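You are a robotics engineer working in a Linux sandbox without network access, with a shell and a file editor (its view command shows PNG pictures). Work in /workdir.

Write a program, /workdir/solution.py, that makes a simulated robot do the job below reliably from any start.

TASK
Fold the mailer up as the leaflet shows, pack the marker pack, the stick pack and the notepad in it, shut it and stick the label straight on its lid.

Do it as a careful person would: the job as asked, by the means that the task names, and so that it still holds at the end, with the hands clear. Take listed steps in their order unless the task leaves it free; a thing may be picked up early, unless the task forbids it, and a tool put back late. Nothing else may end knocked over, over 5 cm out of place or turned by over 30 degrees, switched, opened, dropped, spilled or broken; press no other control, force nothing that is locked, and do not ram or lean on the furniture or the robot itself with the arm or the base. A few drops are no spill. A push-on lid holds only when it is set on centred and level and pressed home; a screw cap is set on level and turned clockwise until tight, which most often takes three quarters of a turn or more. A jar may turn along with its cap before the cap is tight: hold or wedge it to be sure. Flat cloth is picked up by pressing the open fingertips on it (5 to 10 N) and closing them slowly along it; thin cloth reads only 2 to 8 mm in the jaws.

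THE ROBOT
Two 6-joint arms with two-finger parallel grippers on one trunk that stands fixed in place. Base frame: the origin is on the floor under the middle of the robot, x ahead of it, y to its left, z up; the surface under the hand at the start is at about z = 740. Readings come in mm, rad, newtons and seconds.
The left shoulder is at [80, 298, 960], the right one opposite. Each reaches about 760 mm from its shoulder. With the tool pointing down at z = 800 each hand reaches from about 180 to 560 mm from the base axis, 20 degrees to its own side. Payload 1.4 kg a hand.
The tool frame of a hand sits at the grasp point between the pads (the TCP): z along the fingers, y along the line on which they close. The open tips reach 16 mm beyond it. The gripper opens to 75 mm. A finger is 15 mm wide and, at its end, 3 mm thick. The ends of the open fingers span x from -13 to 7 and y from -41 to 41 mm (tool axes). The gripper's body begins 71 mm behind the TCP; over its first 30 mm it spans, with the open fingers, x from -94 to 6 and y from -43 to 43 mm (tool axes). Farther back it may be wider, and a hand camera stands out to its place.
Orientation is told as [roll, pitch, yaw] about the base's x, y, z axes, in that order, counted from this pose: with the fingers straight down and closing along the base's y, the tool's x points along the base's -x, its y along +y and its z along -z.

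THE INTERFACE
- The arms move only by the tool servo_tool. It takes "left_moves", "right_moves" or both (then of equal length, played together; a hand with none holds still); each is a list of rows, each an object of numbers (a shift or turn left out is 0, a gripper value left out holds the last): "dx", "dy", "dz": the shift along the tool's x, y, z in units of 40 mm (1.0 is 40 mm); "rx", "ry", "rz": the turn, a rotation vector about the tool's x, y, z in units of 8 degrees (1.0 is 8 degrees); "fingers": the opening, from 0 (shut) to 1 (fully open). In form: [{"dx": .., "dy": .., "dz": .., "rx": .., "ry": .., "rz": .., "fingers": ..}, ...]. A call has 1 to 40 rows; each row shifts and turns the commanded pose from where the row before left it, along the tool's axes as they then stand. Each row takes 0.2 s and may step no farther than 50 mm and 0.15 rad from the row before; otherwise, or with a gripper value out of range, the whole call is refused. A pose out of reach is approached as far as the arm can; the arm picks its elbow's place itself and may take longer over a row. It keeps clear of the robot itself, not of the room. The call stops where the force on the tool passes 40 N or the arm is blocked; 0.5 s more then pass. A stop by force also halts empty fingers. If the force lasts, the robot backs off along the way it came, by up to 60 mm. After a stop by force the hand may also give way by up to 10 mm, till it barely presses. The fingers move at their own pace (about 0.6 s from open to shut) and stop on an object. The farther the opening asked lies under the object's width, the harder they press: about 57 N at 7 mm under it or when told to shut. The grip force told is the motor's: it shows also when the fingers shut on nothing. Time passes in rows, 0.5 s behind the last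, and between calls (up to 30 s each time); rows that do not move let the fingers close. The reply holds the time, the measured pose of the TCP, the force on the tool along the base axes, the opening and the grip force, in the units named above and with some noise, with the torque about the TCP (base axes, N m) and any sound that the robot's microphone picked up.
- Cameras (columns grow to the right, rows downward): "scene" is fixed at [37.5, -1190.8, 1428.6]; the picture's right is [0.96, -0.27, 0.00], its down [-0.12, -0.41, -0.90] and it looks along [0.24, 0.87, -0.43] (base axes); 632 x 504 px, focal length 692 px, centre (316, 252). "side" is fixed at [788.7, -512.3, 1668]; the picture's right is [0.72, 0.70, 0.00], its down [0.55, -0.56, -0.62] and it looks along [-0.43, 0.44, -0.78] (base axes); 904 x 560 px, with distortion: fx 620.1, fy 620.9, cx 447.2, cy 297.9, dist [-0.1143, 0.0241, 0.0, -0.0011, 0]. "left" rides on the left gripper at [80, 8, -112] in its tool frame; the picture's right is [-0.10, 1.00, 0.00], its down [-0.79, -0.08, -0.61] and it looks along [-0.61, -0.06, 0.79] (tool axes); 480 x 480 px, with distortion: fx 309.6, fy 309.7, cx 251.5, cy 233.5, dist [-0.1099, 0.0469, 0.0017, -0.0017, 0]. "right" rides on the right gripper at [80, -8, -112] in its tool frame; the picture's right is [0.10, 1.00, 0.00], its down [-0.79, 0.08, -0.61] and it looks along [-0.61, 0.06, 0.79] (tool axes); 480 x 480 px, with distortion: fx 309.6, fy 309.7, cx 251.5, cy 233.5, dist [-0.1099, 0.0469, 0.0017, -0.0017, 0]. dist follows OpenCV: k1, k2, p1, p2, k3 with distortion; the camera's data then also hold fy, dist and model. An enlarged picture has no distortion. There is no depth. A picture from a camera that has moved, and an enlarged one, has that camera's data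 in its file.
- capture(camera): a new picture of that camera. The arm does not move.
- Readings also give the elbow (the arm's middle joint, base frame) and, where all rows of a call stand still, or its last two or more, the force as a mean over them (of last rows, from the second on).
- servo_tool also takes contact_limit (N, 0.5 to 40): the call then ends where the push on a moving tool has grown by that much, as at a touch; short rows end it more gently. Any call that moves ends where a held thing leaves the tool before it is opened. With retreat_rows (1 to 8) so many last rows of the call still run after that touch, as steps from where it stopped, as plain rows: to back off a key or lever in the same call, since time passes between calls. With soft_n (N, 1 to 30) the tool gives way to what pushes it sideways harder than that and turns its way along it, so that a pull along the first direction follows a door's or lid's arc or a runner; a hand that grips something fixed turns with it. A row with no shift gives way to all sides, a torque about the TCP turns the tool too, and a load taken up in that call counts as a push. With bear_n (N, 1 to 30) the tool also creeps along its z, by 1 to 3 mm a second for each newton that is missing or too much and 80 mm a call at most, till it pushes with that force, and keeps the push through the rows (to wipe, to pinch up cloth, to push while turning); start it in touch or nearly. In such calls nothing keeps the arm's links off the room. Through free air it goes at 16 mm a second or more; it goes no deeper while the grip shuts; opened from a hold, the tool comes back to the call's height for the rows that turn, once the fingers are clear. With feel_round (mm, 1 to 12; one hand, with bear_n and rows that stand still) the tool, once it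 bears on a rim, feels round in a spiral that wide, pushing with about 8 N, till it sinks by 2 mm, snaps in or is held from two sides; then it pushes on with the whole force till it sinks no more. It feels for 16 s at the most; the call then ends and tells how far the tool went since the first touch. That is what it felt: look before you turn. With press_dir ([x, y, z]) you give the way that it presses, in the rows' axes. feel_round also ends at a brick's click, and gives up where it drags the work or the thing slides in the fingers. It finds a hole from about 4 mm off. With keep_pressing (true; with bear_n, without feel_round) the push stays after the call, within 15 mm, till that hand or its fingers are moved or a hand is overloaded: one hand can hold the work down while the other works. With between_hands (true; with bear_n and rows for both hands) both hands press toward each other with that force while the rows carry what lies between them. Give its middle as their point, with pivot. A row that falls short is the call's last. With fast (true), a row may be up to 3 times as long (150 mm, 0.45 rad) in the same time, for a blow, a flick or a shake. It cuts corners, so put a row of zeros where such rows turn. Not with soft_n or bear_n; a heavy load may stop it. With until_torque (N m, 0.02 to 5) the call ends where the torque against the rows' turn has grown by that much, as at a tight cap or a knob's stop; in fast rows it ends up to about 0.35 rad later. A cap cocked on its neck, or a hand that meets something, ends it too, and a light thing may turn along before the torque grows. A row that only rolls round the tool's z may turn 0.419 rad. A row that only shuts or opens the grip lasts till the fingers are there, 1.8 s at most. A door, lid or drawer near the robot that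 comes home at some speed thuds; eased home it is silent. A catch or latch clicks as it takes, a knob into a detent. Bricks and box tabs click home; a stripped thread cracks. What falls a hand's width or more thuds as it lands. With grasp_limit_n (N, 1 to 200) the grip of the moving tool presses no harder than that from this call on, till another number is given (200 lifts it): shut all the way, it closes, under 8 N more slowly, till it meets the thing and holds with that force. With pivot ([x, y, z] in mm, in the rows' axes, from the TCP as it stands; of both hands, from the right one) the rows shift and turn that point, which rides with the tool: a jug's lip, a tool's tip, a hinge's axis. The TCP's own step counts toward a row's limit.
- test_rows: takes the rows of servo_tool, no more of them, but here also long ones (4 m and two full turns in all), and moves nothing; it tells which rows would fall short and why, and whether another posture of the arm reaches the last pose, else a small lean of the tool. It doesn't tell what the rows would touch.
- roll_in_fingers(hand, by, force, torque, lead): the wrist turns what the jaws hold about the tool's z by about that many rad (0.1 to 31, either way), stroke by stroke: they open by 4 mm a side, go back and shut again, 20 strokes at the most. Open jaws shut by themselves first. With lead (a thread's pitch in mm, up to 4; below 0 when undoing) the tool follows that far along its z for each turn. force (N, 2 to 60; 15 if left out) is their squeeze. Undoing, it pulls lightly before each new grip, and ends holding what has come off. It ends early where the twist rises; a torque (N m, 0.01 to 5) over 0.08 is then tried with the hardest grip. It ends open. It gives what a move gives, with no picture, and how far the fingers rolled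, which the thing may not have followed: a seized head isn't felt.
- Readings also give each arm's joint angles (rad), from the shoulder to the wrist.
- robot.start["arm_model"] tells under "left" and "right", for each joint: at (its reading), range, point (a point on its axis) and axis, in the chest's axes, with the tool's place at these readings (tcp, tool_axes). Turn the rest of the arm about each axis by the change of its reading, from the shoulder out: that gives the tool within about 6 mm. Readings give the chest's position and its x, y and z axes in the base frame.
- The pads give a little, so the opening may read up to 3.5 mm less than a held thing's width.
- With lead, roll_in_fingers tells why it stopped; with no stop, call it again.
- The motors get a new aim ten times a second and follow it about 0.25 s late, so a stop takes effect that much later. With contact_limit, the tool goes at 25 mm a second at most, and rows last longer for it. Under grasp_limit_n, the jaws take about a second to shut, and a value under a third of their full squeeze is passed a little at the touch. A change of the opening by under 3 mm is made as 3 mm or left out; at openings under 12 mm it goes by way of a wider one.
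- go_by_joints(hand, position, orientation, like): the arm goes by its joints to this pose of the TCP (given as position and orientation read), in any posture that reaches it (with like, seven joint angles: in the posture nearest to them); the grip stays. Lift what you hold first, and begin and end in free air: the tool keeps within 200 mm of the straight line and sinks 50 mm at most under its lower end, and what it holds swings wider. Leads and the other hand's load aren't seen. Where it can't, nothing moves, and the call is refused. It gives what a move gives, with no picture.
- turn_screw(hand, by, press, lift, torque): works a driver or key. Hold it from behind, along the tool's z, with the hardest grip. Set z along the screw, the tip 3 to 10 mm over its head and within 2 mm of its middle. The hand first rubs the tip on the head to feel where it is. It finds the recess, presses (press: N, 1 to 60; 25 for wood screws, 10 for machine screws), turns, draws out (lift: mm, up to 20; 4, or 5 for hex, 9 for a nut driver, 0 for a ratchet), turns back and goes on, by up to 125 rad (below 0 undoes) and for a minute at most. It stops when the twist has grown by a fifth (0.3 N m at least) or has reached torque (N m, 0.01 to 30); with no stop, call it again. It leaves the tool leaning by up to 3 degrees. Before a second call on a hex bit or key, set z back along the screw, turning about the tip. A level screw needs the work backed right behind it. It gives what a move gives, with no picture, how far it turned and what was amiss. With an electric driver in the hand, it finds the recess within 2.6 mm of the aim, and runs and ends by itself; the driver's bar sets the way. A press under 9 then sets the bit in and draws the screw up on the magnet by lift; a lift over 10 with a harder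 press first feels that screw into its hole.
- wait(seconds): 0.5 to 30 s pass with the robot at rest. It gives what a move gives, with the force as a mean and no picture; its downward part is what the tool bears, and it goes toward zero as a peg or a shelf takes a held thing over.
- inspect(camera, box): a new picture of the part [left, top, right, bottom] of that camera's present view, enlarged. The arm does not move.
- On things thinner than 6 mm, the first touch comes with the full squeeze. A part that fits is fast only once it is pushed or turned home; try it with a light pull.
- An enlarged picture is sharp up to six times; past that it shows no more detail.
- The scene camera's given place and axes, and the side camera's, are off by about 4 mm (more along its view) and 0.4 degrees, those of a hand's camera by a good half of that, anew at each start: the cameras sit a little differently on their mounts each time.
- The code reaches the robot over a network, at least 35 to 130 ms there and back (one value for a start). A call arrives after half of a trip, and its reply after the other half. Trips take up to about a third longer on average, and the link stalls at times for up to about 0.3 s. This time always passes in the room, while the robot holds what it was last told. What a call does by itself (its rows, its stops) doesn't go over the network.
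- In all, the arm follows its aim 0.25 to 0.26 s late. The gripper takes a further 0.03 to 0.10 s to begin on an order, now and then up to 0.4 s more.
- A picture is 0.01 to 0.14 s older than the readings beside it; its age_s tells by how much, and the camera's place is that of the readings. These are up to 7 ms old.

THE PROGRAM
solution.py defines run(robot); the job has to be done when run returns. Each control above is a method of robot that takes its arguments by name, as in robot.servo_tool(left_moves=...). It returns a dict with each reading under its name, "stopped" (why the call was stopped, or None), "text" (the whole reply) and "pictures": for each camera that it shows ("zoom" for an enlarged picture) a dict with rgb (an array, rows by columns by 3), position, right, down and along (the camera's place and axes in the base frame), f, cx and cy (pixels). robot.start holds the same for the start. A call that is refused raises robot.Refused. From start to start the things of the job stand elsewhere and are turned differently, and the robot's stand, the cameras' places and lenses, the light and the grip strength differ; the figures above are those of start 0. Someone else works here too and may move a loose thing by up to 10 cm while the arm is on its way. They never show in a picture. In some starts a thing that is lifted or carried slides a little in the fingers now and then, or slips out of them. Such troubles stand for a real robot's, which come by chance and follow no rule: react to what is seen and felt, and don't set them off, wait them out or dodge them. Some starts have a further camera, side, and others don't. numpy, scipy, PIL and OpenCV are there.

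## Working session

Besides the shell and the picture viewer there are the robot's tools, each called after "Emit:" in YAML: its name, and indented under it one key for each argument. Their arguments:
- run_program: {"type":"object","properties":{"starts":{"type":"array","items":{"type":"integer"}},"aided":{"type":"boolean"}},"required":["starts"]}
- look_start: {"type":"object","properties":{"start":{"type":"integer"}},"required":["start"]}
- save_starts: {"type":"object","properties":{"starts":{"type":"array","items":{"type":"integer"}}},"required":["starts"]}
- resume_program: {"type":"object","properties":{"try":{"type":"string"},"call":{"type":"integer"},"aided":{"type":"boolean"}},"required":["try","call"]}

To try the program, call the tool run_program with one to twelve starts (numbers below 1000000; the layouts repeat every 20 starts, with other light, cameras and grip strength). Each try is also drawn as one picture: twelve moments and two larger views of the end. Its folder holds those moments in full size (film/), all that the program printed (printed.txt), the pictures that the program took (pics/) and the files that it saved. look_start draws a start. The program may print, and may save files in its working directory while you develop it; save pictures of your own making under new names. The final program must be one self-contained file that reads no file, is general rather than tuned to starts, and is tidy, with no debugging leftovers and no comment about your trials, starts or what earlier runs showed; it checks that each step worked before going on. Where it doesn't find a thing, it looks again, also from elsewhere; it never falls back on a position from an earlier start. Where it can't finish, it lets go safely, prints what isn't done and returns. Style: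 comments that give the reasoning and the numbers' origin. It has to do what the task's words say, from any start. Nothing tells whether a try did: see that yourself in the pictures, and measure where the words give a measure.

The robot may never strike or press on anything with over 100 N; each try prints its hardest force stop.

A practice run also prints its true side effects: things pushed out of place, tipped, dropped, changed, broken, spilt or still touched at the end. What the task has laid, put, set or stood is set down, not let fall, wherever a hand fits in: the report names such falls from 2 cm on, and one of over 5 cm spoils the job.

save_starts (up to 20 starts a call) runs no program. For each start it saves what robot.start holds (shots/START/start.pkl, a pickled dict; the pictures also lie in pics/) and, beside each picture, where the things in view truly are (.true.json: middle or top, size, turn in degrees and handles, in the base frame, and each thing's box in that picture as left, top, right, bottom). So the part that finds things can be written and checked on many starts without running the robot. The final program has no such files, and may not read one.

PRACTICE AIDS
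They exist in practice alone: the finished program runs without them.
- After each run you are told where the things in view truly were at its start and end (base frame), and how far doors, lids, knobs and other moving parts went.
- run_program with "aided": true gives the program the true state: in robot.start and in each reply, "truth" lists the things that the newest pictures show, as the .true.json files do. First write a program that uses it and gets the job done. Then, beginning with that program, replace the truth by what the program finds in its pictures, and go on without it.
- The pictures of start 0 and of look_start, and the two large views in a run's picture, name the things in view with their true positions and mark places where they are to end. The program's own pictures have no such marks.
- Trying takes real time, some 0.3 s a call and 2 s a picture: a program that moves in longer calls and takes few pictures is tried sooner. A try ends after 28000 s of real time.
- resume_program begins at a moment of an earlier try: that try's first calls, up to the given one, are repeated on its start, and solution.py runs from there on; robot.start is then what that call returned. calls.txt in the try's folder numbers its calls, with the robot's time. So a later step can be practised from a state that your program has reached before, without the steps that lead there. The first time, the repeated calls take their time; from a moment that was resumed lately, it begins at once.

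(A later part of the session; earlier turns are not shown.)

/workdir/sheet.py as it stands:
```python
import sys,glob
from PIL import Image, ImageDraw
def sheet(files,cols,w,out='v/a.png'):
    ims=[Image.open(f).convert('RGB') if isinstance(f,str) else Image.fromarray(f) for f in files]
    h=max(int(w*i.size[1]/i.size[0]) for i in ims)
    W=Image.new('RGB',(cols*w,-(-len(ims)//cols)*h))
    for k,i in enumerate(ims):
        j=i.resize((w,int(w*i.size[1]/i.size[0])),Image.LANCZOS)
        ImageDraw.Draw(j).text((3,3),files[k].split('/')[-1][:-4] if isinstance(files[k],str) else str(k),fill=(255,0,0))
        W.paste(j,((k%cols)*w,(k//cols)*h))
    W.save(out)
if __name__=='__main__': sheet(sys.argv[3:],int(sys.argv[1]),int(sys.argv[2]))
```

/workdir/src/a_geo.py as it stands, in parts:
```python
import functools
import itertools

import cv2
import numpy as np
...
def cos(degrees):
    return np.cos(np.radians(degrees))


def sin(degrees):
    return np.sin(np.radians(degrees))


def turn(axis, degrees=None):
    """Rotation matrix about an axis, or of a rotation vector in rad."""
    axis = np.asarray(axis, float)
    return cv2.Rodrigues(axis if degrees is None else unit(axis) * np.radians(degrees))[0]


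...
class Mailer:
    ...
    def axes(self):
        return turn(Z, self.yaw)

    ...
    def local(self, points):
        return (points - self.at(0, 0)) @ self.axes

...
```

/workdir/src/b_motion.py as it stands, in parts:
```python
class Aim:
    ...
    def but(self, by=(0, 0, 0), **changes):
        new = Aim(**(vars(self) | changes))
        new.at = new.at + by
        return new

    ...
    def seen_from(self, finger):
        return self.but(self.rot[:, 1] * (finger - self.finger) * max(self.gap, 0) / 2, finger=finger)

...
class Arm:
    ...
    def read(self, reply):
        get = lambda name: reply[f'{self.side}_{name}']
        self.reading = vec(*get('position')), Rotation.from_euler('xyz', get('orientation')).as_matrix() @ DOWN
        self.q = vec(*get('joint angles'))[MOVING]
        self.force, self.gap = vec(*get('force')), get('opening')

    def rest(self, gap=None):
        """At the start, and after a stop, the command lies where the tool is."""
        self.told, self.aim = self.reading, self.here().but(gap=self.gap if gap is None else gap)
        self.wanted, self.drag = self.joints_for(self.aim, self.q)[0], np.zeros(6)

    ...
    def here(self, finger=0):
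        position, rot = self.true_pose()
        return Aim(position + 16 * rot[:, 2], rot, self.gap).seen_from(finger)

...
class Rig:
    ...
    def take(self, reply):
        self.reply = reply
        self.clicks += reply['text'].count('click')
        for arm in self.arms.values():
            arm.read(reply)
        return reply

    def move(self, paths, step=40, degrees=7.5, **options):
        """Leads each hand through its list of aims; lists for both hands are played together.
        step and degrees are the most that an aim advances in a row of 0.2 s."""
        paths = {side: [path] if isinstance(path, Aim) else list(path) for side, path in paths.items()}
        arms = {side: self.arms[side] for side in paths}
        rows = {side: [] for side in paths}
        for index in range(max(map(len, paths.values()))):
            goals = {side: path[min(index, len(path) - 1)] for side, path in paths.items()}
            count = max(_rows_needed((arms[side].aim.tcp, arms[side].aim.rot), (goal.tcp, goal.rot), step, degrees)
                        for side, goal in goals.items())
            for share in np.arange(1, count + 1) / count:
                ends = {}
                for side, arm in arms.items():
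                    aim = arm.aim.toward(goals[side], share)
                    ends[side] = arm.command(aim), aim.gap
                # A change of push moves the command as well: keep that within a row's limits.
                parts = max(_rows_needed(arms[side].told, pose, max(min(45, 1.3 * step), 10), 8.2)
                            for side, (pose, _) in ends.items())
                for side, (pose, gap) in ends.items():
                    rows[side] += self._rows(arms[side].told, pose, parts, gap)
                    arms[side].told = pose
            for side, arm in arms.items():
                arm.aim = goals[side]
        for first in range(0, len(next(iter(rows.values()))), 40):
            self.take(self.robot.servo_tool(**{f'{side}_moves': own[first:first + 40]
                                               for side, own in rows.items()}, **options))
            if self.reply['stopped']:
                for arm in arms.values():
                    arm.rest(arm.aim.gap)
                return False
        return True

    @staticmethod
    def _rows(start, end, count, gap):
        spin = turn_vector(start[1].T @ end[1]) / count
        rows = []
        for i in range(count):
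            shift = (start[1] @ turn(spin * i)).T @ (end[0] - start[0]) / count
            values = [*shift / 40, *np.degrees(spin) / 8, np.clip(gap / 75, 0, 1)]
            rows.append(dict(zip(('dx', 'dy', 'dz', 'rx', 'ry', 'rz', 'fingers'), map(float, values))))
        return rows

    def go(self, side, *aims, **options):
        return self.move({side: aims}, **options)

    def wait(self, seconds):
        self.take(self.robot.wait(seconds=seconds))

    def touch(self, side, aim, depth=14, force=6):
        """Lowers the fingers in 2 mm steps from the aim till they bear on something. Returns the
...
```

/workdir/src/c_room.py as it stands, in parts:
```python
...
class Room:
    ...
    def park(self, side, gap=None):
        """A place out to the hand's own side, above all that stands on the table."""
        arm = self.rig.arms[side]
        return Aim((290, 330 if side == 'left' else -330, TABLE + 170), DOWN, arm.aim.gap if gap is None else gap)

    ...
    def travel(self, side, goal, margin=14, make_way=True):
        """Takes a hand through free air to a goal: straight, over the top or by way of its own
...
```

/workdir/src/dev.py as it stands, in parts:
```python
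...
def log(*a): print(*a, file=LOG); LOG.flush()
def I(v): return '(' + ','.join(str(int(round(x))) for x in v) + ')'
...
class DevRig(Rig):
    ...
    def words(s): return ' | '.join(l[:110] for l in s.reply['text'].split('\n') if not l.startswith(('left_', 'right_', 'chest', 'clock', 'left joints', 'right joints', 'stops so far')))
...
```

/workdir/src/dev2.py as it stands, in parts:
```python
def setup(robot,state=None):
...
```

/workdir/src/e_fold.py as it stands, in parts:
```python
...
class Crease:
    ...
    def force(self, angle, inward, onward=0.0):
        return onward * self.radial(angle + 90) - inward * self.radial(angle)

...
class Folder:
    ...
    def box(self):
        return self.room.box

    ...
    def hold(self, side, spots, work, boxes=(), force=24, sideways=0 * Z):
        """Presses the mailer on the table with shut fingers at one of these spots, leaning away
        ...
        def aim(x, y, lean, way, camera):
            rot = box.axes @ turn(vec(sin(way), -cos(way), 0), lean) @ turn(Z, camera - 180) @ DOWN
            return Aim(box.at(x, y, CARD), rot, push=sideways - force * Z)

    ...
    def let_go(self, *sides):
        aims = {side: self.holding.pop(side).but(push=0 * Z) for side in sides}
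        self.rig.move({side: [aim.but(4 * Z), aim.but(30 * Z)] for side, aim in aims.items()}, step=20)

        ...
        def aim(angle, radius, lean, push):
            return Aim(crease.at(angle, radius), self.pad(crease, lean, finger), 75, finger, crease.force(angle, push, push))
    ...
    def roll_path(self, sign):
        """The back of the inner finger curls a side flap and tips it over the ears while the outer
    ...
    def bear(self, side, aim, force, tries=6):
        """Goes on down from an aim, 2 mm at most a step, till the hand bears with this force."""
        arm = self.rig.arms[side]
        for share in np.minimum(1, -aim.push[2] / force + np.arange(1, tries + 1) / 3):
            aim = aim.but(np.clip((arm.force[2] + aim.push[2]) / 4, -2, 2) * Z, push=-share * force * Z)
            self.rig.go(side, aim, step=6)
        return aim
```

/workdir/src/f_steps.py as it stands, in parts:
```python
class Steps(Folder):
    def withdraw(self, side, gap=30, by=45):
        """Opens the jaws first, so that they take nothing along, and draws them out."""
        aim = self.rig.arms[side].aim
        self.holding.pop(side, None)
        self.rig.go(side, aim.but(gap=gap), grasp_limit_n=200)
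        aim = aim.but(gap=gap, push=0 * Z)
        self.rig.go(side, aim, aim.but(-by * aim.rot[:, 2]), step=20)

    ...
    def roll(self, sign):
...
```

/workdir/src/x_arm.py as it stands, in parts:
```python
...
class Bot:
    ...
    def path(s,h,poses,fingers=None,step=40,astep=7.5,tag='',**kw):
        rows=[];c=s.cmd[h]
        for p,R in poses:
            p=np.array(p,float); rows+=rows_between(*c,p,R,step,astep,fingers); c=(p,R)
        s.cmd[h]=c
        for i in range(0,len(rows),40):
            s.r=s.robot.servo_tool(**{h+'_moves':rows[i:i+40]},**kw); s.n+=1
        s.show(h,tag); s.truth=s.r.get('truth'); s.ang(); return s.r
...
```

```bash
cd /workdir && cat src/f_steps.py src/dev.py src/dev2.py mkx.sh last.sh off.py
```

```text
class Steps(Folder):
    def withdraw(self, side, gap=30, by=45):
        """Opens the jaws first, so that they take nothing along, and draws them out."""
        aim = self.rig.arms[side].aim
        self.holding.pop(side, None)
        self.rig.go(side, aim.but(gap=gap), grasp_limit_n=200)
        aim = aim.but(gap=gap, push=0 * Z)
        self.rig.go(side, aim, aim.but(-by * aim.rot[:, 2]), step=20)

    def pinch(self, side, aim, gap, force=30, by=45):
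        self.room.travel(side, aim.but(-by * aim.rot[:, 2], gap=gap))
        self.rig.go(side, aim.but(gap=gap), step=20)
        self.rig.go(side, aim, grasp_limit_n=force)
        self.holding[side] = aim

    def front_wall(self):
        rig = self.rig
        crease, fold = Crease(self.box, 'front', -5), Crease(self.box, 'front', -80)
        self.hold('right', [(25, 25)], self.peel_path(crease, 64, 14, -1, gap=36) + self.fold_path(fold, 64, 12, 150, -1, 45),
                  force=30, sideways=8 * crease.out)
        self.peel('left', self.peel_path(crease, 64, 14, -1, gap=36), crease, 10)
        crease = Crease(self.look(), 'front', -80)
        path = self.fold_path(crease, 64, self.box.folds['front'], 130, -1, 45)
        held = self.holding['right']
        self.room.travel('left', path[0].but(8 * Z))
        rig.move({'left': path, 'right': [held, held.but(push=held.push + 5 * crease.out)]}, step=15)
        for angle, force in ((138, 8), (145, 15), (150, 22)):
            rig.go('left', path[-1].but(at=crease.at(angle, 54) + 2 * Z, push=force * leaning(-crease.out, 25)), step=10)
        rig.wait(SETTING)
        rig.move({'left': [aim.but(push=0 * Z) for aim in path[:-7:-1]] + [path[-6].but(50 * Z, push=0 * Z)],
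                  'right': held}, step=20)
        self.let_go('right')

    def front_ear(self, sign):
        rig, side, name = self.rig, HAND[sign], named('front ear', sign)
        crease = Crease(self.box, name, -108)
        path = [aim for aim in self.twist_path(crease, 40, range(0, 161, 10), 0, sign) if rig.arms[side].postures([aim])]
        self.hold(OTHER[side], [(-60 * sign, 30), (-140 * sign, 0)], path, force=18)
        self.pinch(side, path[0].but(at=crease.at(self.box.folds[name], 40) + 16 * path[0].rot[:, 2]), 70, 25)
        rig.go(side, *path, step=20)
        rig.wait(SETTING)
        rig.go(side, *path[:-9:-1], step=20)
        self.withdraw(side)
        self.let_go(OTHER[side])

    def back_ear(self, sign):
        rig, side, name = self.rig, HAND[sign], named('back ear', sign)
        crease = Crease(self.box, name, 90)
        finger = -sign
        plan = self.peel_path(crease, 60, 6, finger) + self.fold_path(crease, 60, 12, 155, finger, pitch=22)
        self.hold(OTHER[side], [(-50 * sign, 45), (-140 * sign, 30)], plan)
        self.peel(side, self.peel_path(crease, 60, 6, finger), crease)
        crease = Crease(self.look(), name, 90)
        path = self.fold_path(crease, 60, self.box.folds[name], 155, finger, pitch=22)
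        rig.go(side, *path, step=15)
        rig.wait(SETTING)
        rig.go(side, *[aim.but(push=0 * Z) for aim in path[:-7:-1]], path[-6].but(40 * Z, push=0 * Z), step=20)
        self.let_go(OTHER[side])

    def side_flap(self, sign):
        rig, side = self.rig, HAND[sign]
        crease = Crease(self.box, named('top', sign), 0)
        path = self.peel_path(crease, 70, 9, -sign, 50)
        wedge = lambda: self.lift_path(Crease(self.box, named('outer', sign), 0), -sign)
        self.hold(OTHER[side], [(-30 * sign, 0)], path + wedge())
        self.peel(side, path, crease, 4, 6)
        self.look()
        path = wedge()
        self.room.travel(side, path[0].but(15 * Z))
        floor = rig.touch(side, path[0].but(3 * Z))
        rig.go(side, *[aim.but((floor.at[2] - TABLE) * Z) for aim in path], step=14)
        rig.wait(SETTING)
        rig.go(side, path[-1].but(60 * sign * self.box.axes[:, 0] + 50 * Z, push=0 * Z), step=20)
        self.let_go(OTHER[side])

    def back_wall(self):
        rig, before, heading = self.rig, None, self.box.axes
        for sign, end in ((1, 32), (-1, 60), (1, 88)):
            side, start = HAND[sign], self.look().folds['back']
            path = self.raise_path(sign, start, end, (end - start + 10) if end < 40 else 37 if end > 80 else min(37, end - start + 4))
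            path = [aim.but(rot=heading @ self.box.axes.T @ aim.rot) for aim in path]
            self.pinch(side, path[0], 36)
            if before:
                self.withdraw(before, 36)
            rig.go(side, *path[1:], step=12, degrees=5)
            self.holding[side], before = path[-1], side
        self.holding[side] = self.bear(side, path[-1], 20, 3)

    def roll(self, sign):
        rig, side, path = self.rig, HAND[sign], self.roll_path(sign)
        self.room.travel(side, path[0].but(15 * Z))
        rig.go(side, *path[:7], step=15, grasp_limit_n=200)
        rig.go(side, *path[7:10], step=10, degrees=5)
        rig.go(side, *path[10:], step=8)
        aim = path[-1].seen_from(0).but(gap=-10, back=87)
        rig.go(side, aim, grasp_limit_n=40)
        rig.wait(1)
        clicks = rig.clicks
        aim = self.bear(side, aim, 28, 3)
        rig.go(side, aim.but(gap=12.5))
        aim = self.bear(side, aim.but(gap=12.5), 28, 2).but(gap=-10)
        rig.go(side, aim, grasp_limit_n=12)
        for force in (45, 55, 65, 75):
            if rig.clicks >= clicks + 2:
                break
            rig.go(side, aim.but(push=-force * Z), aim.but(push=-force * Z))
            rig.go(side, aim)
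        rig.go(side, aim.but(gap=40), grasp_limit_n=200)
        rig.go(side, path[-1].but(gap=40), path[-1].but(70 * Z, gap=40))
        return rig.clicks >= clicks + 2
import pickle, os, sys, time
np.set_printoptions(precision=1, suppress=True, linewidth=200)
LOG = open('log.txt', 'w')
def log(*a): print(*a, file=LOG); LOG.flush()
def I(v): return '(' + ','.join(str(int(round(x))) for x in v) + ')'
TRUE = {'front wall': 'front', 'back wall': 'back', 'lid': 'lid', 'tuck flap': 'flap'}
for w, m in (('left', '-'), ('right', '+')):
    TRUE.update({f'{w} front ear': 'front ear' + m, f'{w} back ear': 'back ear' + m, f'{w} outer wall': 'outer' + m,
                 f'{w} wall top': 'top' + m, f'{w} inner wall': 'inner' + m, f'{w} lid wing': 'wing' + m})
class Spy:
    """wraps the robot: counts calls, follows the truth, logs"""
    def __init__(s, robot, n=0, box=None):
        s.robot = robot; s.n = n; s.start = robot.start; s.box = box or Mailer(0, 0, 0); s.Refused = robot.Refused; s.last = None; s.tilt = 0; s.things = {}
        s.note(robot.start)
    def note(s, r):
        for t in r.get('truth') or []:
            n = t['name']; s.things[n] = t
            if n == 'mailer': s.box.x, s.box.y, s.box.yaw, s.tilt = *t['centre'][:2], t['yaw'], t['tilt']
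            elif 'now' in t: s.box.folds[TRUE.get(n[7:], n[7:])] = t['now']
    def state(s):
        b = s.box
        return f"[{b.x:.0f},{b.y:.0f},{b.yaw:.0f}{' t%d' % s.tilt if s.tilt else ''}] " + ' '.join(f"{k.replace(' ear', 'E')}={v:.0f}" for k, v in b.folds.items() if abs(v) > 1)
    def __getattr__(s, name):
        def call(**kw):
            r = getattr(s.robot, name)(**kw); s.n += 1; s.note(r); return r
        return call
class DevRig(Rig):
    verbose = True; prev = {}
    def changes(s):
        b = s.robot.box; now = {'at': (round(b.x), round(b.y), round(b.yaw), s.robot.tilt), **{k: round(v) for k, v in b.folds.items()}}
        out = ' '.join(f"{k.replace(' ear', 'E')}={v}".replace(', ', ',') for k, v in now.items() if s.prev.get(k, 0) != v); s.prev = now
        return out
    def move(s, paths, tag='', **kw):
        miss = 0
        for side, path in paths.items():
            for a in ([path] if isinstance(path, Aim) else path): miss = max(miss, s.arms[side].joints_for(a)[1])
        fingers = {side: ([path] if isinstance(path, Aim) else path)[-1].finger for side, path in paths.items()}
        goal = {side: ([path] if isinstance(path, Aim) else path)[-1] for side, path in paths.items()}
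        ok = super().move(paths, **kw); b = s.robot.box; r = s.reply
        if s.verbose or not ok or miss > 1 or 'leant' in r['text']:
            sp = {k: a.chain.spheres(a.q + a.offset, a.gap) for k, a in s.arms.items()}; g = sphere_gap(sp['left'], sp['right'])
            txt = ' '.join(f"{side[0]}{I(b.local(s.arms[side].here(fingers[side]).at))} e{I((s.arms[side].here(fingers[side]).at - goal[side].at) @ b.axes)} F{I(s.arms[side].force @ b.axes)} o{s.arms[side].gap:.0f}" for side in paths)
            snd = s.words()
            log(f"#{s.robot.n} {tag}", txt, f'HANDS{g:.0f}' if g < 12 else '', f'IK{miss:.0f}' if miss > 1 else '', snd, '>', s.changes())
        return ok
    def touch(s, side, aim, **kw):
        v, s.verbose = s.verbose, False; out = super().touch(side, aim, **kw); s.verbose = v
        if v: log(f'#{s.robot.n} touch', side, None if out is None else round(out.at[2] - TABLE, 1))
        return out
    def words(s): return ' | '.join(l[:110] for l in s.reply['text'].split('\n') if not l.startswith(('left_', 'right_', 'chest', 'clock', 'left joints', 'right joints', 'stops so far')))
    def snap(s, cam, P, half):
        c = s.cams[cam]; Q = (np.array(P) - c['position']) @ np.array([c['right'], c['down'], c['along']]).T
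        u = c['f'] * Q[:2] / Q[2] + [c['cx'], c['cy']]; w = half * c['f'] / Q[2]; H, W = c['shape']
        s.robot.inspect(camera=cam, box=[int(v) for v in (max(0, u[0] - w), max(0, u[1] - w * H / W), min(W, u[0] + w), min(H, u[1] + w * H / W))])
        log(f'#{s.robot.n} snap >', s.changes())
    def save(s, name, **extra):
        pickle.dump(dict(n=s.robot.n, box=vars(s.robot.box), cams=s.cams, extra=extra, arms={k: {**vars(a), 'chain': vars(a.chain), 'aim': vars(a.aim)} for k, a in s.arms.items()}), open(f'state_{name}.pkl', 'wb'))
        log(f'=== saved {name} at call {s.robot.n}:', s.robot.state())
def make(cls, d):
    o = cls.__new__(cls); vars(o).update(d); return o
def dev_rig(robot, state=None):
    if state is None:
        rig = DevRig(Spy(robot)); rig.cams = {k: {**{a: b for a, b in c.items() if a != 'rgb'}, 'shape': c['rgb'].shape[:2]} for k, c in robot.start['pictures'].items()}
        return rig
    d = pickle.load(open('/workdir/runs/' + state + '.pkl', 'rb')); rig = DevRig.__new__(DevRig)
    rig.robot = Spy(robot, d['n'], make(Mailer, d['box'])); rig.cams = d['cams']; rig.reply = robot.start; rig.clicks = 0; rig.extra = d['extra']
    rig.arms = {k: make(Arm, {**a, 'chain': make(Chain, a['chain']), 'aim': make(Aim, a['aim'])}) for k, a in d['arms'].items()}
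    return rig
def setup(robot,state=None):
    rig=dev_rig(robot,state); room=Room(rig); room.box=rig.robot.box.but({}); F=Steps(rig,room)
    if state:
        F.holding.update({k:make(Aim,v) for k,v in rig.extra['holding'].items()})
        rig.robot.things={**rig.extra.get('things',{}),**rig.robot.things}
    def things():
        for n,t in rig.robot.things.items():
            if n in ('marker pack','stick pack','notepad'): room.things[n]=Block(*t['centre'][:2],t['yaw'],t['size'])
            if n=='label' and 'feeder' not in room.things: room.things['feeder']=Block(*(vec(*t['centre'])+turn(Z,t['yaw'])@(28.5*Y))[:2],t['yaw'],(120,142,77))
    things()
    def look(pic=False,P=(0,0,40),half=260,cam='side'):
        if pic: rig.snap(cam,rig.robot.box.at(*P),half)
        room.box=rig.robot.box.but({}); things(); return room.box
    def both():
        for cam in ('side','scene'): rig.snap(cam,rig.robot.box.at(0,0,40),260)
        return look()
    F.look=both
    hold=F.hold
    def logged(*a,**k): hold(*a,**k); log('held room',round(F.held_room))
    F.hold=logged
    def save(n): rig.save(n,holding={k:vars(v) for k,v in F.holding.items()},things=rig.robot.things)
    return rig,room,F,look,save
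#!/bin/bash
cd /workdir; ./mk.sh src/a_geo.py src/b_motion.py src/c_room.py src/e_fold.py src/f_steps.py src/dev.py src/dev2.py ${1:-exp.py}
#!/bin/bash
# newest run: log + sheet of the pictures taken in the resumed part (N newest)
cd /workdir; d=$(ls -d runs/* | tail -1); cut -c1-220 $d/log.txt | tail -${4:-70}; python3 sheet.py ${1:-3} ${2:-500} $(ls $d/pics/*.png | grep -v -E "/000_" | tail -${3:-6}) 2>/dev/null
import pickle,sys,os,types
for f in ('a_geo','b_motion','c_room','e_fold','f_steps'): exec(open(f'/workdir/src/{f}.py').read())
exec(open('/workdir/src/dev.py').read().replace("open('log.txt', 'w')","sys.stdout"))
START=pickle.load(open('/workdir/shots/19/start.pkl','rb'))
rig=Rig(types.SimpleNamespace(start=START)); room=Room(rig); F=Steps(rig,room)
```

```bash
cd /workdir && cat exp.py && ./last.sh 3 500 6 70; ls runs/055_start19 runs/055_start19/film | head -50
```

```text
def run(robot):
    rig,room,F,look,save=setup(robot,'052_start19/state_f'); T=rig.robot.box; L,R='left','right'
    T.folds['back']=87; box=look(); path=F.roll_path(-1); side=L; out=-box.axes[:,0]
    room.travel(side, path[0].but(15 * Z)); rig.go(side, *path[:7], step=15, grasp_limit_n=200); rig.go(side, *path[7:10], step=10, degrees=5); rig.go(side, *path[10:], step=8)
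    aim = path[-1].seen_from(0).but(gap=-10, back=87); rig.go(side, aim, grasp_limit_n=40); rig.wait(1)
    aim = F.bear(side, aim, 28, 3); rig.go(side, aim.but(gap=12.5)); aim = F.bear(side, aim.but(gap=12.5), 28, 2); save('x')
    rig.verbose=False
    def tab(tag):
        f=T.folds; a=np.cumsum([f['outer-'],f['top-'],f['inner-']]); h=rig.arms[L].here()
        log(tag,'%.1f %.1f %.1f'%(f['outer-'],f['top-'],f['inner-']),'tab x %.2f z %.2f'%(103.4+cos(a)@[65.2,7,66.7],1.5+sin(a)@[65.2,7,66.7]),'ears %.1f %.1f walls %.1f %.1f'%(f['front ear-'],f['back ear-'],f['front'],f['back']),T.local(h.at),'lean %.1f'%np.degrees(h.rot[2,1]),'F',I(rig.arms[L].force@T.axes),'o%.1f'%rig.arms[L].gap,rig.words()[:40])
        return rig.clicks
    tab('loose'); rig.snap('side',T.at(-100,62,67),40); rig.snap('scene',T.at(-100,-20,60),90)
    a=aim.but(gap=-10); rig.go(L,a,grasp_limit_n=200); rig.wait(1); tab('squeeze 57')
    for d in (10,-10,0):
        rig.go(L,a.but(d*out),step=8)
        if tab(f'shift {d}'): return
    for d in (6,-6,0):
        rig.go(L,a.but(rot=turn(box.axes[:,1],d)@a.rot),degrees=3)
        if tab(f'lean {d}'): return
    for d in (0,8,16):
        rig.go(L,aim.but(d*out,gap=16+d),step=8)
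        if tab(f'loose out {d}'): return
#187  l(-245,31,47) e(0,-3,-2) F(0,0,2) o10    > at=(377,53,-88,0) front=88 back=87 frontE+=92 backE+=93 outer+=23 top+=8 inner+=33 wing+=1 frontE-=88 backE-=89 outer-=18 top-=-1 inner-=32 wing-=1
#188  l(-59,36,93) e(3,3,8) F(-2,-1,3) o60    > at=(378,53,-88,0) frontE-=90 backE-=90 outer-=90 top-=9 inner-=68
#189  l(-66,36,42) e(4,3,4) F(-1,-2,2) o37    > outer-=89 top-=10 inner-=135
#190  l(-88,37,35) e(5,7,6) F(-1,-2,2) o12   stopped in row 3 (left hand): the held thing left the tool; the commanded pose is now the measured one > at=(380,54,-89,0) outer-=90 top-=50 inner-=124
#191  l(-97,37,34) e(1,5,5) F(3,3,-1) o8    > at=(379,55,-88,0) top-=56 inner-=123
#193  l(-96,36,33) e(1,3,4) F(1,0,4) o8    > at=(378,56,-88,0) top-=58 inner-=122
#194  l(-98,34,30) e(0,2,2) F(0,-10,24) o8    > at=(379,56,-88,0) backE+=94 top-=59 inner-=121
#195  l(-98,32,28) e(-1,0,-1) F(3,-5,18) o8    > backE+=93
#196  l(-99,27,22) e(-1,-6,-7) F(2,5,11) o12    > at=(378,56,-88,0) backE+=94 top-=69 inner-=109
#197  l(-100,25,18) e(-2,-8,-9) F(0,-1,26) o12    > top-=70 inner-=108
#198  l(-100,25,18) e(-2,-7,-9) F(-1,-3,29) o12    > backE+=93
=== saved x at call 198: [378,56,-88] front=88 back=87 frontE+=92 backE+=93 outer+=23 top+=8 inner+=33 frontE-=90 backE-=90 outer-=90 top-=70 inner-=108
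loose 89.8 69.9 108.1 tab x 94.50 z 2.48 ears 89.6 89.6 walls 88.2 86.6 [-99.7  25.4  17.8] lean -0.0 F (-1,-3,29) o12.3 
#199 snap > 
#200 snap > 
squeeze 57 89.9 72.9 107.3 tab x 96.94 z 2.07 ears 89.6 89.6 walls 88.2 86.6 [-99.9  26.2  18.7] lean 0.3 F (-1,-2,26) o8.6 
shift 10 89.8 72.6 107.6 tab x 96.96 z 2.12 ears 89.6 89.6 walls 88.2 86.6 [-100.5   28.8   21.4] lean -1.6 F (13,5,21) o9.0 
shift -10 90.4 76.5 103.8 tab x 96.94 z 1.59 ears 89.9 90.0 walls 88.2 86.6 [-95.9  27.9  18.4] lean 2.3 F (-8,-6,32) o8.6 
shift 0 89.7 75.5 104.8 tab x 96.97 z 1.79 ears 89.6 89.6 walls 88.2 86.6 [-99.8  26.8  20.2] lean 0.3 F (8,4,28) o8.5 
lean 6 90.4 78.8 101.6 tab x 97.00 z 1.32 ears 90.0 90.0 walls 88.2 86.6 [-96.5  26.4  18.6] lean 3.9 F (-9,-6,29) o9.3 
lean -6 89.7 76.4 103.9 tab x 96.95 z 1.68 ears 89.6 89.5 walls 88.2 86.6 [-99.6  27.7  21. ] lean -3.3 F (14,7,24) o9.4 
lean 0 90.3 79.1 101.3 tab x 96.99 z 1.29 ears 89.9 89.9 walls 88.2 86.6 [-97.9  29.8  19.7] lean 0.8 F (-1,-4,22) o8.8 
loose out 0 89.6 90.8 89.6 tab x 96.86 z -0.05 ears 89.5 89.5 walls 88.2 86.6 [-97.3  26.4  18.7] lean 1.1 F (0,-1,24) o15.7 heard: click, click
runs/055_start19:
calls.txt
film
film.png
log.txt
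pics
printed.txt
solution.py
state_x.pkl

runs/055_start19/film:
00_362s.png
01_362s.png
02_362s.png
03_381s.png
04_381s.png
05_381s.png
06_381s.png
07_381s.png
08_381s.png
09_393s.png
10_393s.png
11_393s.png
```

```bash
cd /workdir && python3 - <<'E'
s=open('src/f_steps.py').read()
i=s.index("        aim = self.bear(side, aim.but(gap=12.5), 28, 2).but(gap=-10)")
s=s[:i]+'''        aim = self.bear(side, aim.but(gap=12.5), 28, 2)
        shut, (across, ahead, _) = aim.but(gap=-10), self.box.axes.T
        rock = [shut.but(-8 * way * sign * across, rot=turn(ahead, -4 * way * sign) @ shut.rot) for way in (1, -1, 1, -1, 1, 0)]
        for _ in range(3):
            if rig.clicks >= clicks + 2:
                break
            rig.go(side, shut, grasp_limit_n=200)
            rig.go(side, *rock, step=8, degrees=3)
            rig.go(side, aim.but(gap=16))
        rig.go(side, aim.but(gap=40))
        rig.go(side, path[-1].but(gap=40), path[-1].but(70 * Z, gap=40))
        return rig.clicks >= clicks + 2
'''
open('src/f_steps.py','w').write(s)
E
cat > exp.py <<'E'
def run(robot):
    rig,room,F,look,save=setup(robot,'052_start19/state_f'); T=rig.robot.box; L,R='left','right'
    T.folds['back']=87; box=look()
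    if not F.roll(-1): return
    F.withdraw(R,24,70); F.look(); save('g')
    F.hold(L,[(-20,0)],F.roll_path(1),force=18)
    ok=F.roll(1); F.let_go(L); room.travel(L,room.park(L)); room.travel(R,room.park(R)); F.look(); save('h')
E
./mkx.sh
```

```text
built
```

Emit:
resume_program:
  try: "052_start19"
  call: 186
  aided: true

```text
start 19: the program ran to its end; ended at 452 s after 54 calls; force stops 0; side effects: none; picture: runs/056_start19/film.png
truly, at the start (base frame, mm): mailer middle [441.0, 41.0, 741.0], turned -94.0 degrees; marker pack middle [404.0, 420.0, 750.0], turned 45.0 degrees; mailer inside top [445.0, 41.0, 743.0], turned -94.0 degrees; stick pack middle [544.0, 448.0, 750.0], turned 0.0 degrees; notepad middle [583.0, 337.0, 749.0], turned 23.0 degrees; label middle [503.0, -336.0, 815.0], turned -74.0 degrees; mailer right front ear middle [337.0, -81.0, 741.0], turned to -0.0 degrees (shut 90.0, open 0.0); mailer front wall middle [345.0, 48.0, 741.0], turned to 0.0 degrees (shut 90.0, open 0.0); mailer right outer wall middle [432.0, -95.0, 741.0], turned to 0.0 degrees (shut 90.0, open 0.0); mailer right wall top middle [429.0, -131.0, 741.0], turned to 0.0 degrees (shut 90.0, open 0.0); mailer right inner wall middle [427.0, -166.0, 741.0], turned to 0.0 degrees (shut 90.0, open 0.0); mailer left front ear middle [355.0, 176.0, 741.0], turned to -0.0 degrees (shut 90.0, open 0.0); mailer right back ear middle [527.0, -94.0, 741.0], turned to 0.0 degrees (shut 90.0, open 0.0); mailer back wall middle [538.0, 34.0, 741.0], turned to -0.0 degrees (shut 90.0, open 0.0); mailer left outer wall middle [451.0, 177.0, 741.0], turned to 0.0 degrees (shut 90.0, open 0.0); mailer left wall top middle [453.0, 212.0, 741.0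], turned to 0.0 degrees (shut 90.0, open 0.0)
truly, at the end (base frame, mm): mailer middle [384.0, 54.0, 741.0], turned -85.0 degrees; marker pack middle [404.0, 420.0, 750.0], turned 45.0 degrees; mailer inside top [388.0, 54.0, 743.0], turned -85.0 degrees; stick pack middle [544.0, 448.0, 750.0], turned 0.0 degrees; notepad middle [583.0, 337.0, 749.0], turned 23.0 degrees; label middle [503.0, -336.0, 815.0], turned -74.0 degrees; mailer left lid wing middle [447.0, 176.0, 870.0], turned to 0.8 degrees (shut 90.0, open 0.0); mailer left wall top middle [375.0, 154.0, 807.0], turned to 83.1 degrees (shut 90.0, open 0.0); mailer left front ear middle [339.0, 150.0, 774.0], turned to 89.6 degrees (shut 90.0, open 0.0); mailer left outer wall middle [375.0, 157.0, 774.0], turned to 89.6 degrees (shut 90.0, open 0.0); mailer left inner wall middle [375.0, 150.0, 775.0], turned to 96.2 degrees (shut 90.0, open 0.0); mailer left back ear middle [412.0, 157.0, 775.0], turned to 89.5 degrees (shut 90.0, open 0.0); mailer right inner wall middle [396.0, -88.0, 822.0], turned to 57.4 degrees (shut 90.0, open 0.0); mailer right wall top middle [397.0, -98.0, 790.0], turned to 10.0 degrees (shut 90.0, open 0.0); label feeder middle [542.0, -325.0, 777.0], turned -74.0 degrees; mailer right outer wall middle [395.0, -72.0, 764.0], turned to 44.2 degrees (shut 90.0, open 0.0)
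truly, parts that move: mailer right front ear turns from 90 (shut) to 0 (open) degrees: -0 at the start, -0 to 92 on the way, 92 at the end; mailer front wall turns from 90 (shut) to 0 (open) degrees: 0 at the start, 0 to 88 on the way, 88 at the end; mailer right outer wall turns from 90 (shut) to 0 (open) degrees: 0 at the start, 0 to 67.2 on the way, 44.2 at the end; mailer right wall top turns from 90 (shut) to 0 (open) degrees: 0 at the start, 0 to 25.1 on the way, 10 at the end; mailer right inner wall turns from 90 (shut) to 0 (open) degrees: 0 at the start, 0 to 97.4 on the way, 57.4 at the end; mailer left front ear turns from 90 (shut) to 0 (open) degrees: -0 at the start, -0 to 90.3 on the way, 89.6 at the end; mailer right back ear turns from 90 (shut) to 0 (open) degrees: 0 at the start, 0 to 104.9 on the way, 94.6 at the end; mailer back wall turns from 90 (shut) to 0 (open) degrees: -0 at the start, -0 to 86.6 on the way, 85.9 at the end
```

```bash
cd /workdir && ./last.sh 2 600 4 70
```

```text
#187  l(-244,31,47) e(1,-3,-2) F(0,0,2) o10    > at=(377,53,-88,0) front=88 back=87 frontE+=92 backE+=93 outer+=23 top+=8 inner+=33 wing+=1 frontE-=88 backE-=89 outer-=18 top-=-1 inner-=33 wing-=1
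#188  l(-59,35,92) e(3,2,7) F(-3,-2,5) o60    > at=(378,53,-88,0) frontE-=90 backE-=90 outer-=90 top-=9 inner-=68
#189  l(-66,36,43) e(4,3,5) F(1,1,3) o36    > outer-=89 inner-=134
#190  l(-87,38,36) e(7,8,7) F(1,0,0) o14   stopped in row 3 (left hand): the held thing left the tool; the commanded pose is now the measured one > at=(379,54,-89,0) outer-=90 top-=48 inner-=124
#191  l(-97,38,35) e(1,5,6) F(2,2,-1) o8    > at=(378,56,-88,0) top-=56 inner-=123
#193  l(-97,36,33) e(1,3,4) F(1,3,5) o8    > backE+=94 top-=58 inner-=122
#194  l(-98,34,30) e(0,1,2) F(1,-7,25) o8    > inner-=121
#195  l(-99,32,28) e(-2,-1,-1) F(5,-3,15) o8    > top-=59
#196  l(-99,29,22) e(-3,-7,-7) F(3,5,10) o12    > at=(377,57,-87,0) top-=67 inner-=111
#197  l(-99,27,19) e(-3,-9,-9) F(0,1,24) o12    > top-=70 inner-=109
#198  l(-98,29,19) e(-2,-7,-7) F(-2,-6,31) o12    > inner-=108
#199  l(-100,28,18) e(-3,-7,-8) F(1,-4,25) o9    > at=(377,56,-87,0) top-=72
#200  l(-100,29,21) e(-4,-5,-5) F(8,5,22) o9    > at=(378,57,-87,0) top-=78 inner-=103
#201  l(-96,29,21) e(0,-6,-6) F(3,-1,20) o15   heard: click, click > backE+=93 top-=83 inner-=97
#202  l(-86,28,21) e(9,-7,-5) F(6,3,16) o40    > at=(378,58,-87,0) inner-=96
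#203  l(-83,38,104) e(6,3,5) F(-1,0,-2) o40    > backE+=94
#204  r(101,36,21) e(-2,-7,-8) F(-1,-1,2) o24    > 
#205  r(88,12,100) e(-9,20,15) F(-1,2,-1) o24    > at=(383,55,-85,0)
#206 snap > 
#207 snap > 
=== saved g at call 207: [383,55,-85] front=88 back=87 frontE+=92 backE+=94 outer+=23 top+=8 inner+=33 frontE-=90 backE-=90 outer-=90 top-=83 inner-=96
#208  r(365,-125,157) e(-10,2,-13) F(-1,-3,-1) o24    > back=86 lid=-2
#209  l(-21,-3,26) e(-1,-3,-2) F(1,0,1) o0    > 
#210  l(-20,-4,5) e(0,-4,5) F(-7,-6,27) o0    > 
#211  l(-22,-7,3) e(-2,-7,0) F(-2,-1,26) o0    > 
#212  l(-21,-7,5) e(-1,-7,-2) F(-2,-1,16) o0    > 
held room 10
#213  r(234,55,65) e(-11,21,16) F(0,-2,3) o10    > 
#214  r(50,61,125) e(-12,27,40) F(2,-3,5) o60    > back=84 top+=13 inner+=42 wing+=-3
#215  r(51,71,80) e(-19,37,42) F(1,-6,12) o37    > lid=-4 top+=21 inner+=65 wing+=-2
#216  r(69,74,74) e(-25,40,45) F(-1,-5,11) o13    > top+=25 inner+=81 wing+=-1
#217  r(78,68,68) e(-23,37,39) F(1,-6,8) o0    > at=(384,55,-84,0) backE+=96 outer+=61 top+=23 inner+=93
#219  r(80,67,66) e(-21,36,35) F(-1,-1,9) o0    > backE+=101 outer+=64 top+=22 inner+=94
#220  r(81,66,63) e(-20,35,32) F(1,-4,16) o0    > outer+=65 top+=21 inner+=95
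#221  r(83,64,57) e(-18,32,26) F(0,-7,23) o0    > backE+=102 top+=20 inner+=96
#222  r(78,63,56) e(-23,32,26) F(-1,-8,23) o13    > backE+=101
#223  r(78,63,56) e(-23,32,26) F(-1,-10,26) o13    > 
#224  r(78,63,56) e(-23,32,27) F(-1,-8,25) o13    > 
#225  r(85,63,55) e(-16,32,26) F(0,-10,28) o0    > backE+=102
#226  r(83,65,59) e(-18,34,31) F(-1,-5,23) o0    > backE+=104 outer+=66 top+=19
#227  r(74,65,61) e(-27,34,32) F(-2,-5,20) o16    > backE+=103 inner+=97
#228  r(82,65,60) e(-19,33,31) F(1,-5,21) o0    > backE+=104
#229  r(82,65,60) e(-19,34,31) F(-3,-4,21) o0    > outer+=67 top+=18
#230  r(74,65,61) e(-27,34,32) F(-4,-3,19) o16    > outer+=66
#231  r(81,65,60) e(-20,34,31) F(1,-6,22) o0    > outer+=67
#232  r(81,65,60) e(-20,34,31) F(-3,-1,19) o0    > backE+=105
#233  r(74,65,61) e(-27,34,32) F(-3,-2,18) o16    > backE+=104
#234  r(65,66,63) e(-35,34,34) F(-8,0,18) o39    > lid=-9
#235  r(80,53,123) e(-13,20,24) F(1,1,-2) o40    > at=(384,54,-85,0) backE+=95 inner+=58
#236  l(-21,-3,35) e(0,-2,0) F(-1,0,-1) o0    > back=86
#237  l(-283,-72,173) e(0,-3,3) F(0,-1,-2) o0    > lid=-1 outer+=44 top+=10 inner+=57
#238  r(364,-125,155) e(-10,2,-15) F(-1,-4,-1) o40    > 
#239 snap > 
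#240 snap > 
=== saved h at call 240: [384,54,-85] front=88 back=86 frontE+=92 backE+=95 outer+=44 top+=10 inner+=57 wing+=-1 frontE-=90 backE-=90 outer-=90 top-=83 inner-=96
```

```bash
cd /workdir && python3 - <<'E'
s=open('src/b_motion.py').read()
s=s.replace('''        rows = {side: [] for side in paths}
        for index in''','''        rows, heading_for = {side: [] for side in paths}, []
        for index in''')
s=s.replace('''                    arms[side].told = pose
''','''                    arms[side].told = pose
                heading_for += [index] * parts
''')
old=s[s.index("            if self.reply['stopped']:"):s.index("    @staticmethod\n    def _rows")]
s=s.replace(old,'''            stop = self.reply['stopped']
            if stop:
                # A stop sets the commands of both hands to where they are: the idle one bears down again.
                idle = {side: arm.aim for side, arm in self.arms.items() if side not in paths and arm.aim.push.any()}
                for arm in self.arms.values():
                    arm.rest(arm.aim.gap)
                row = re.search(r'row (\\d+)', self.reply['text'])
                if idle:
                    self.move(idle, step=15)
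                if carrying or 'left the tool' not in stop or not row:
                    return False
                # Card that glides out of the jaws is no mishap.
                index = heading_for[first + int(row[1]) - 1]
                return self.move({side: path[min(index, len(path) - 1):] for side, path in paths.items()},
                                 step, degrees, **options)
        return True

''')
s=s.replace("def move(self, paths, step=40, degrees=7.5, **options):","def move(self, paths, step=40, degrees=7.5, carrying=False, **options):")
open('src/b_motion.py','w').write(s)
s=open('src/a_geo.py').read()
s=s.replace("import itertools\n","import itertools\nimport re\n")
open('src/a_geo.py','w').write(s)
s=open('src/dev.py').read()
s=s.replace("def move(s, paths, tag='', **kw):","def move(s, paths, *a_, tag='', **kw):").replace("ok = super().move(paths, **kw)","ok = super().move(paths, *a_, **kw)")
s=s.replace("    def touch(s, side","    def take(s, r):\n        if r.get('stopped'): log('STOP:', str(r['stopped'])[:150])\n        return super().take(r)\n    def touch(s, side")
open('src/dev.py','w').write(s)
E
cat > exp.py <<'E'
def run(robot):
    rig,room,F,look,save=setup(robot,'052_start19/state_f'); T=rig.robot.box; L,R='left','right'
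    T.folds['back']=87; box=look(); rig.verbose=False
    if not F.roll(-1): return
    rig.verbose=True; log('R force',I(rig.arms[R].force))
    F.withdraw(R,24,70); F.look(); save('g')
    F.hold(L,[(-20,0)],F.roll_path(1),force=18)
    ok=F.roll(1); F.let_go(L); room.travel(L,room.park(L)); room.travel(R,room.park(R)); F.look(); save('h')
E
./mkx.sh
```

```text
built
```

Emit:
resume_program:
  try: "052_start19"
  call: 186
  aided: true

```text
start 19: the program ran to its end; ended at 449 s after 53 calls; force stops 0; side effects: none; picture: runs/057_start19/film.png
truly, at the start (base frame, mm): mailer middle [441.0, 41.0, 741.0], turned -94.0 degrees; marker pack middle [404.0, 420.0, 750.0], turned 45.0 degrees; mailer inside top [445.0, 41.0, 743.0], turned -94.0 degrees; stick pack middle [544.0, 448.0, 750.0], turned 0.0 degrees; notepad middle [583.0, 337.0, 749.0], turned 23.0 degrees; label middle [503.0, -336.0, 815.0], turned -74.0 degrees; mailer right front ear middle [337.0, -81.0, 741.0], turned to -0.0 degrees (shut 90.0, open 0.0); mailer front wall middle [345.0, 48.0, 741.0], turned to 0.0 degrees (shut 90.0, open 0.0); mailer right outer wall middle [432.0, -95.0, 741.0], turned to 0.0 degrees (shut 90.0, open 0.0); mailer right wall top middle [429.0, -131.0, 741.0], turned to 0.0 degrees (shut 90.0, open 0.0); mailer right inner wall middle [427.0, -166.0, 741.0], turned to 0.0 degrees (shut 90.0, open 0.0); mailer left front ear middle [355.0, 176.0, 741.0], turned to -0.0 degrees (shut 90.0, open 0.0); mailer right back ear middle [527.0, -94.0, 741.0], turned to 0.0 degrees (shut 90.0, open 0.0); mailer back wall middle [538.0, 34.0, 741.0], turned to -0.0 degrees (shut 90.0, open 0.0); mailer left outer wall middle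 [451.0, 177.0, 741.0], turned to 0.0 degrees (shut 90.0, open 0.0); mailer left wall top middle [453.0, 212.0, 741.0], turned to 0.0 degrees (shut 90.0, open 0.0)
truly, at the end (base frame, mm): mailer middle [380.0, 50.0, 741.0], turned -89.0 degrees; marker pack middle [404.0, 420.0, 750.0], turned 45.0 degrees; mailer inside top [384.0, 50.0, 743.0], turned -89.0 degrees; stick pack middle [544.0, 448.0, 750.0], turned 0.0 degrees; notepad middle [583.0, 337.0, 749.0], turned 23.0 degrees; label middle [503.0, -336.0, 815.0], turned -74.0 degrees; mailer left wall top middle [377.0, 150.0, 807.0], turned to 81.4 degrees (shut 90.0, open 0.0); mailer left lid wing middle [448.0, 168.0, 870.0], turned to 0.8 degrees (shut 90.0, open 0.0); mailer left front ear middle [341.0, 149.0, 774.0], turned to 89.6 degrees (shut 90.0, open 0.0); mailer left outer wall middle [377.0, 153.0, 774.0], turned to 89.6 degrees (shut 90.0, open 0.0); mailer left inner wall middle [377.0, 146.0, 776.0], turned to 97.9 degrees (shut 90.0, open 0.0); mailer left back ear middle [414.0, 151.0, 774.0], turned to 89.6 degrees (shut 90.0, open 0.0); mailer right wall top middle [383.0, -93.0, 796.0], turned to 39.3 degrees (shut 90.0, open 0.0); label feeder middle [542.0, -325.0, 777.0], turned -74.0 degrees; mailer right inner wall middle [382.0, -63.0, 809.0], turned to 71.8 degrees (shut 90.0, open 0.0); mailer right outer wall middle [383.0, -74.0, 767.0], turned to 51.8 degrees (shut 90.0, open 0.0)
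truly, parts that move: mailer right front ear turns from 90 (shut) to 0 (open) degrees: -0 at the start, -0 to 92.1 on the way, 89.2 at the end; mailer front wall turns from 90 (shut) to 0 (open) degrees: 0 at the start, 0 to 88.1 on the way, 87.8 at the end; mailer right outer wall turns from 90 (shut) to 0 (open) degrees: 0 at the start, 0 to 90.5 on the way, 51.8 at the end; mailer right wall top turns from 90 (shut) to 0 (open) degrees: 0 at the start, 0 to 71.8 on the way, 39.3 at the end; mailer right inner wall turns from 90 (shut) to 0 (open) degrees: 0 at the start, 0 to 131.9 on the way, 71.8 at the end; mailer left front ear turns from 90 (shut) to 0 (open) degrees: -0 at the start, -0 to 90.4 on the way, 89.6 at the end; mailer right back ear turns from 90 (shut) to 0 (open) degrees: 0 at the start, 0 to 93.3 on the way, 89 at the end; mailer back wall turns from 90 (shut) to 0 (open) degrees: -0 at the start, -0 to 87.4 on the way, 87.3 at the end
```

```bash
cd /workdir && ./last.sh 2 600 4 70
```

```text
R force (-4,1,16)
#204  r(108,24,7) e(13,-26,-23) F(0,-1,3) o24    > at=(377,53,-91,0) front=88 back=87 frontE+=92 backE+=92 outer+=11 top+=8 inner+=33 wing+=1 frontE-=90 backE-=90 outer-=90 top-=82 inner-=98 wing-=1
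#205  r(93,2,83) e(0,1,-2) F(-2,2,-2) o24    > at=(381,51,-89,0) outer+=19
#206 snap > 
#207 snap > 
=== saved g at call 207: [381,51,-89] front=88 back=87 frontE+=92 backE+=92 outer+=19 top+=8 inner+=33 frontE-=90 backE-=90 outer-=90 top-=82 inner-=98
#208  l(-19,-3,26) e(1,-3,-2) F(0,0,2) o0    > 
#209  l(-18,-5,5) e(2,-5,5) F(-7,-5,29) o0    > 
#210  l(-21,-8,3) e(-1,-8,0) F(-3,0,25) o0    > 
#211  l(-20,-7,4) e(0,-7,-2) F(-1,0,19) o0    > 
held room 11
#212  r(245,30,45) e(0,-4,-4) F(1,1,1) o10    > top-=81
#213  r(59,38,93) e(-3,5,8) F(3,-1,4) o60    > at=(381,51,-88,0) outer+=90 top+=16 inner+=56
#214  r(67,40,43) e(-3,7,5) F(2,-1,4) o36    > outer+=89 top+=19 inner+=120
#215  r(90,41,39) e(-6,9,10) F(0,-8,14) o15    > at=(381,52,-88,0) frontE+=90 backE+=90 outer+=90 top+=34 inner+=132
#216  r(99,41,37) e(-3,9,8) F(5,-6,10) o11    > top+=49 inner+=126
#218  r(99,40,36) e(-3,8,5) F(1,0,8) o8    > top+=58 inner+=122
#219  r(101,39,33) e(-1,7,3) F(0,-1,17) o8    > inner+=121
#220  r(103,37,29) e(1,4,-1) F(3,-5,24) o8    > 
#221  r(101,27,18) e(0,-5,-12) F(-2,3,12) o12    > at=(381,51,-88,0) top+=66 inner+=112
#222  r(102,26,17) e(1,-6,-11) F(2,-1,23) o12    > top+=69 inner+=109
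#223  r(102,26,16) e(1,-6,-11) F(2,-4,26) o13    > 
#224  r(100,26,17) e(-1,-6,-10) F(3,-3,25) o9    > top+=72 inner+=108
#225  r(102,28,17) e(2,-6,-10) F(-5,2,18) o9    > at=(381,51,-89,0) top+=71 inner+=109
#226  r(100,27,17) e(-1,-7,-10) F(-4,3,15) o15    > top+=70
#227  r(101,28,18) e(0,-6,-9) F(0,1,18) o8    > inner+=110
#228  r(103,28,16) e(3,-7,-10) F(-6,5,19) o9    > at=(380,51,-89,0) top+=71 inner+=109
#229  r(100,28,17) e(0,-7,-10) F(-3,1,18) o15    > top+=70
#230  r(101,29,18) e(1,-6,-9) F(0,-2,22) o9    > top+=71
#231  r(102,27,16) e(3,-8,-10) F(-6,4,21) o9    > at=(380,50,-89,0)
#232  r(100,27,17) e(0,-8,-10) F(-3,0,19) o16    > top+=70
#233  r(92,27,17) e(-8,-8,-10) F(-7,2,15) o39    > 
#234  r(87,37,100) e(-6,2,1) F(1,-1,-1) o40    > backE+=89 top+=39 inner+=72
#235  l(-16,0,37) e(4,-1,1) F(-1,0,-2) o0    > outer+=52
#236  l(-279,-88,172) e(3,-3,2) F(0,1,-1) o0    > lid=-1 frontE+=89
#237  r(378,-96,170) e(0,1,0) F(0,-3,-2) o40    > 
#238 snap > 
#239 snap > 
=== saved h at call 239: [380,50,-89] front=88 back=87 frontE+=89 backE+=89 outer+=52 top+=39 inner+=72 frontE-=90 backE-=90 outer-=90 top-=81 inner-=98
```

```bash
cd /workdir && python3 - <<'E'
s=open('src/f_steps.py').read()
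old=s[s.index("    def withdraw"):s.index("    def pinch")]
s=s.replace(old,'''    def withdraw(self, side, gap=30, by=45):
        """Takes the push off and opens the jaws, so that they take nothing along, and draws them out."""
        aim = self.rig.arms[side].aim.but(push=0 * Z)
        self.holding.pop(side, None)
        self.rig.go(side, aim, aim.but(gap=gap), grasp_limit_n=200)
        self.rig.go(side, aim.but(-by * aim.rot[:, 2], gap=gap), step=20)

''')
open('src/f_steps.py','w').write(s)
E
cat >> src/dev2.py <<'E'
def tab(rig,side,tag):
    T=rig.robot.box; m='-' if side=='left' else '+'
    f=T.folds; a=np.cumsum([f['outer'+m],f['top'+m],f['inner'+m]]); h=rig.arms[side].here()
    log(f'#{rig.robot.n}',tag,'%.1f %.1f %.1f'%(f['outer'+m],f['top'+m],f['inner'+m]),'tab x %.2f z %.2f'%(103.4+cos(a)@[65.2,7,66.7],1.5+sin(a)@[65.2,7,66.7]),T.local(h.at),'lean %.1f'%np.degrees(h.rot[2,1]),'F',I(rig.arms[side].force@T.axes),'o%.1f'%rig.arms[side].gap,'g%.0f'%rig.reply[side+'_grasp_force'],rig.words()[:40])
    return rig.clicks
E
cat > exp.py <<'E'
def run(robot):
    rig,room,F,look,save=setup(robot,'057_start19/state_g'); T=rig.robot.box; L,R='left','right'
    T.folds['back']=87; box=look(); rig.verbose=False
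    F.hold(L,[(-20,0)],F.roll_path(1),force=18)
    path=F.roll_path(1); side=R
    room.travel(side, path[0].but(15 * Z)); rig.go(side, *path[:7], step=15, grasp_limit_n=200); rig.go(side, *path[7:10], step=10, degrees=5); rig.go(side, *path[10:], step=8)
    aim0 = path[-1].seen_from(0).but(gap=-10, back=87); rig.go(side, aim0, grasp_limit_n=40); rig.wait(1); tab(rig,R,'squeezed'); save('x')
    for lim in (6,12,20):
        rig.go(side, aim0, grasp_limit_n=lim); rig.wait(1); tab(rig,R,f'limit {lim}')
        aim=aim0
        for f in (10,20,28,28,34,34):
            aim = aim.but(np.clip((rig.arms[R].force[2] + aim.push[2]) / 4, -2, 2) * Z, push=-f * Z); rig.go(side, aim, step=6)
            if tab(rig,R,f' f{f}'): return
        rig.go(side,aim0,step=6)
E
./mkx.sh
```

```text
built
```

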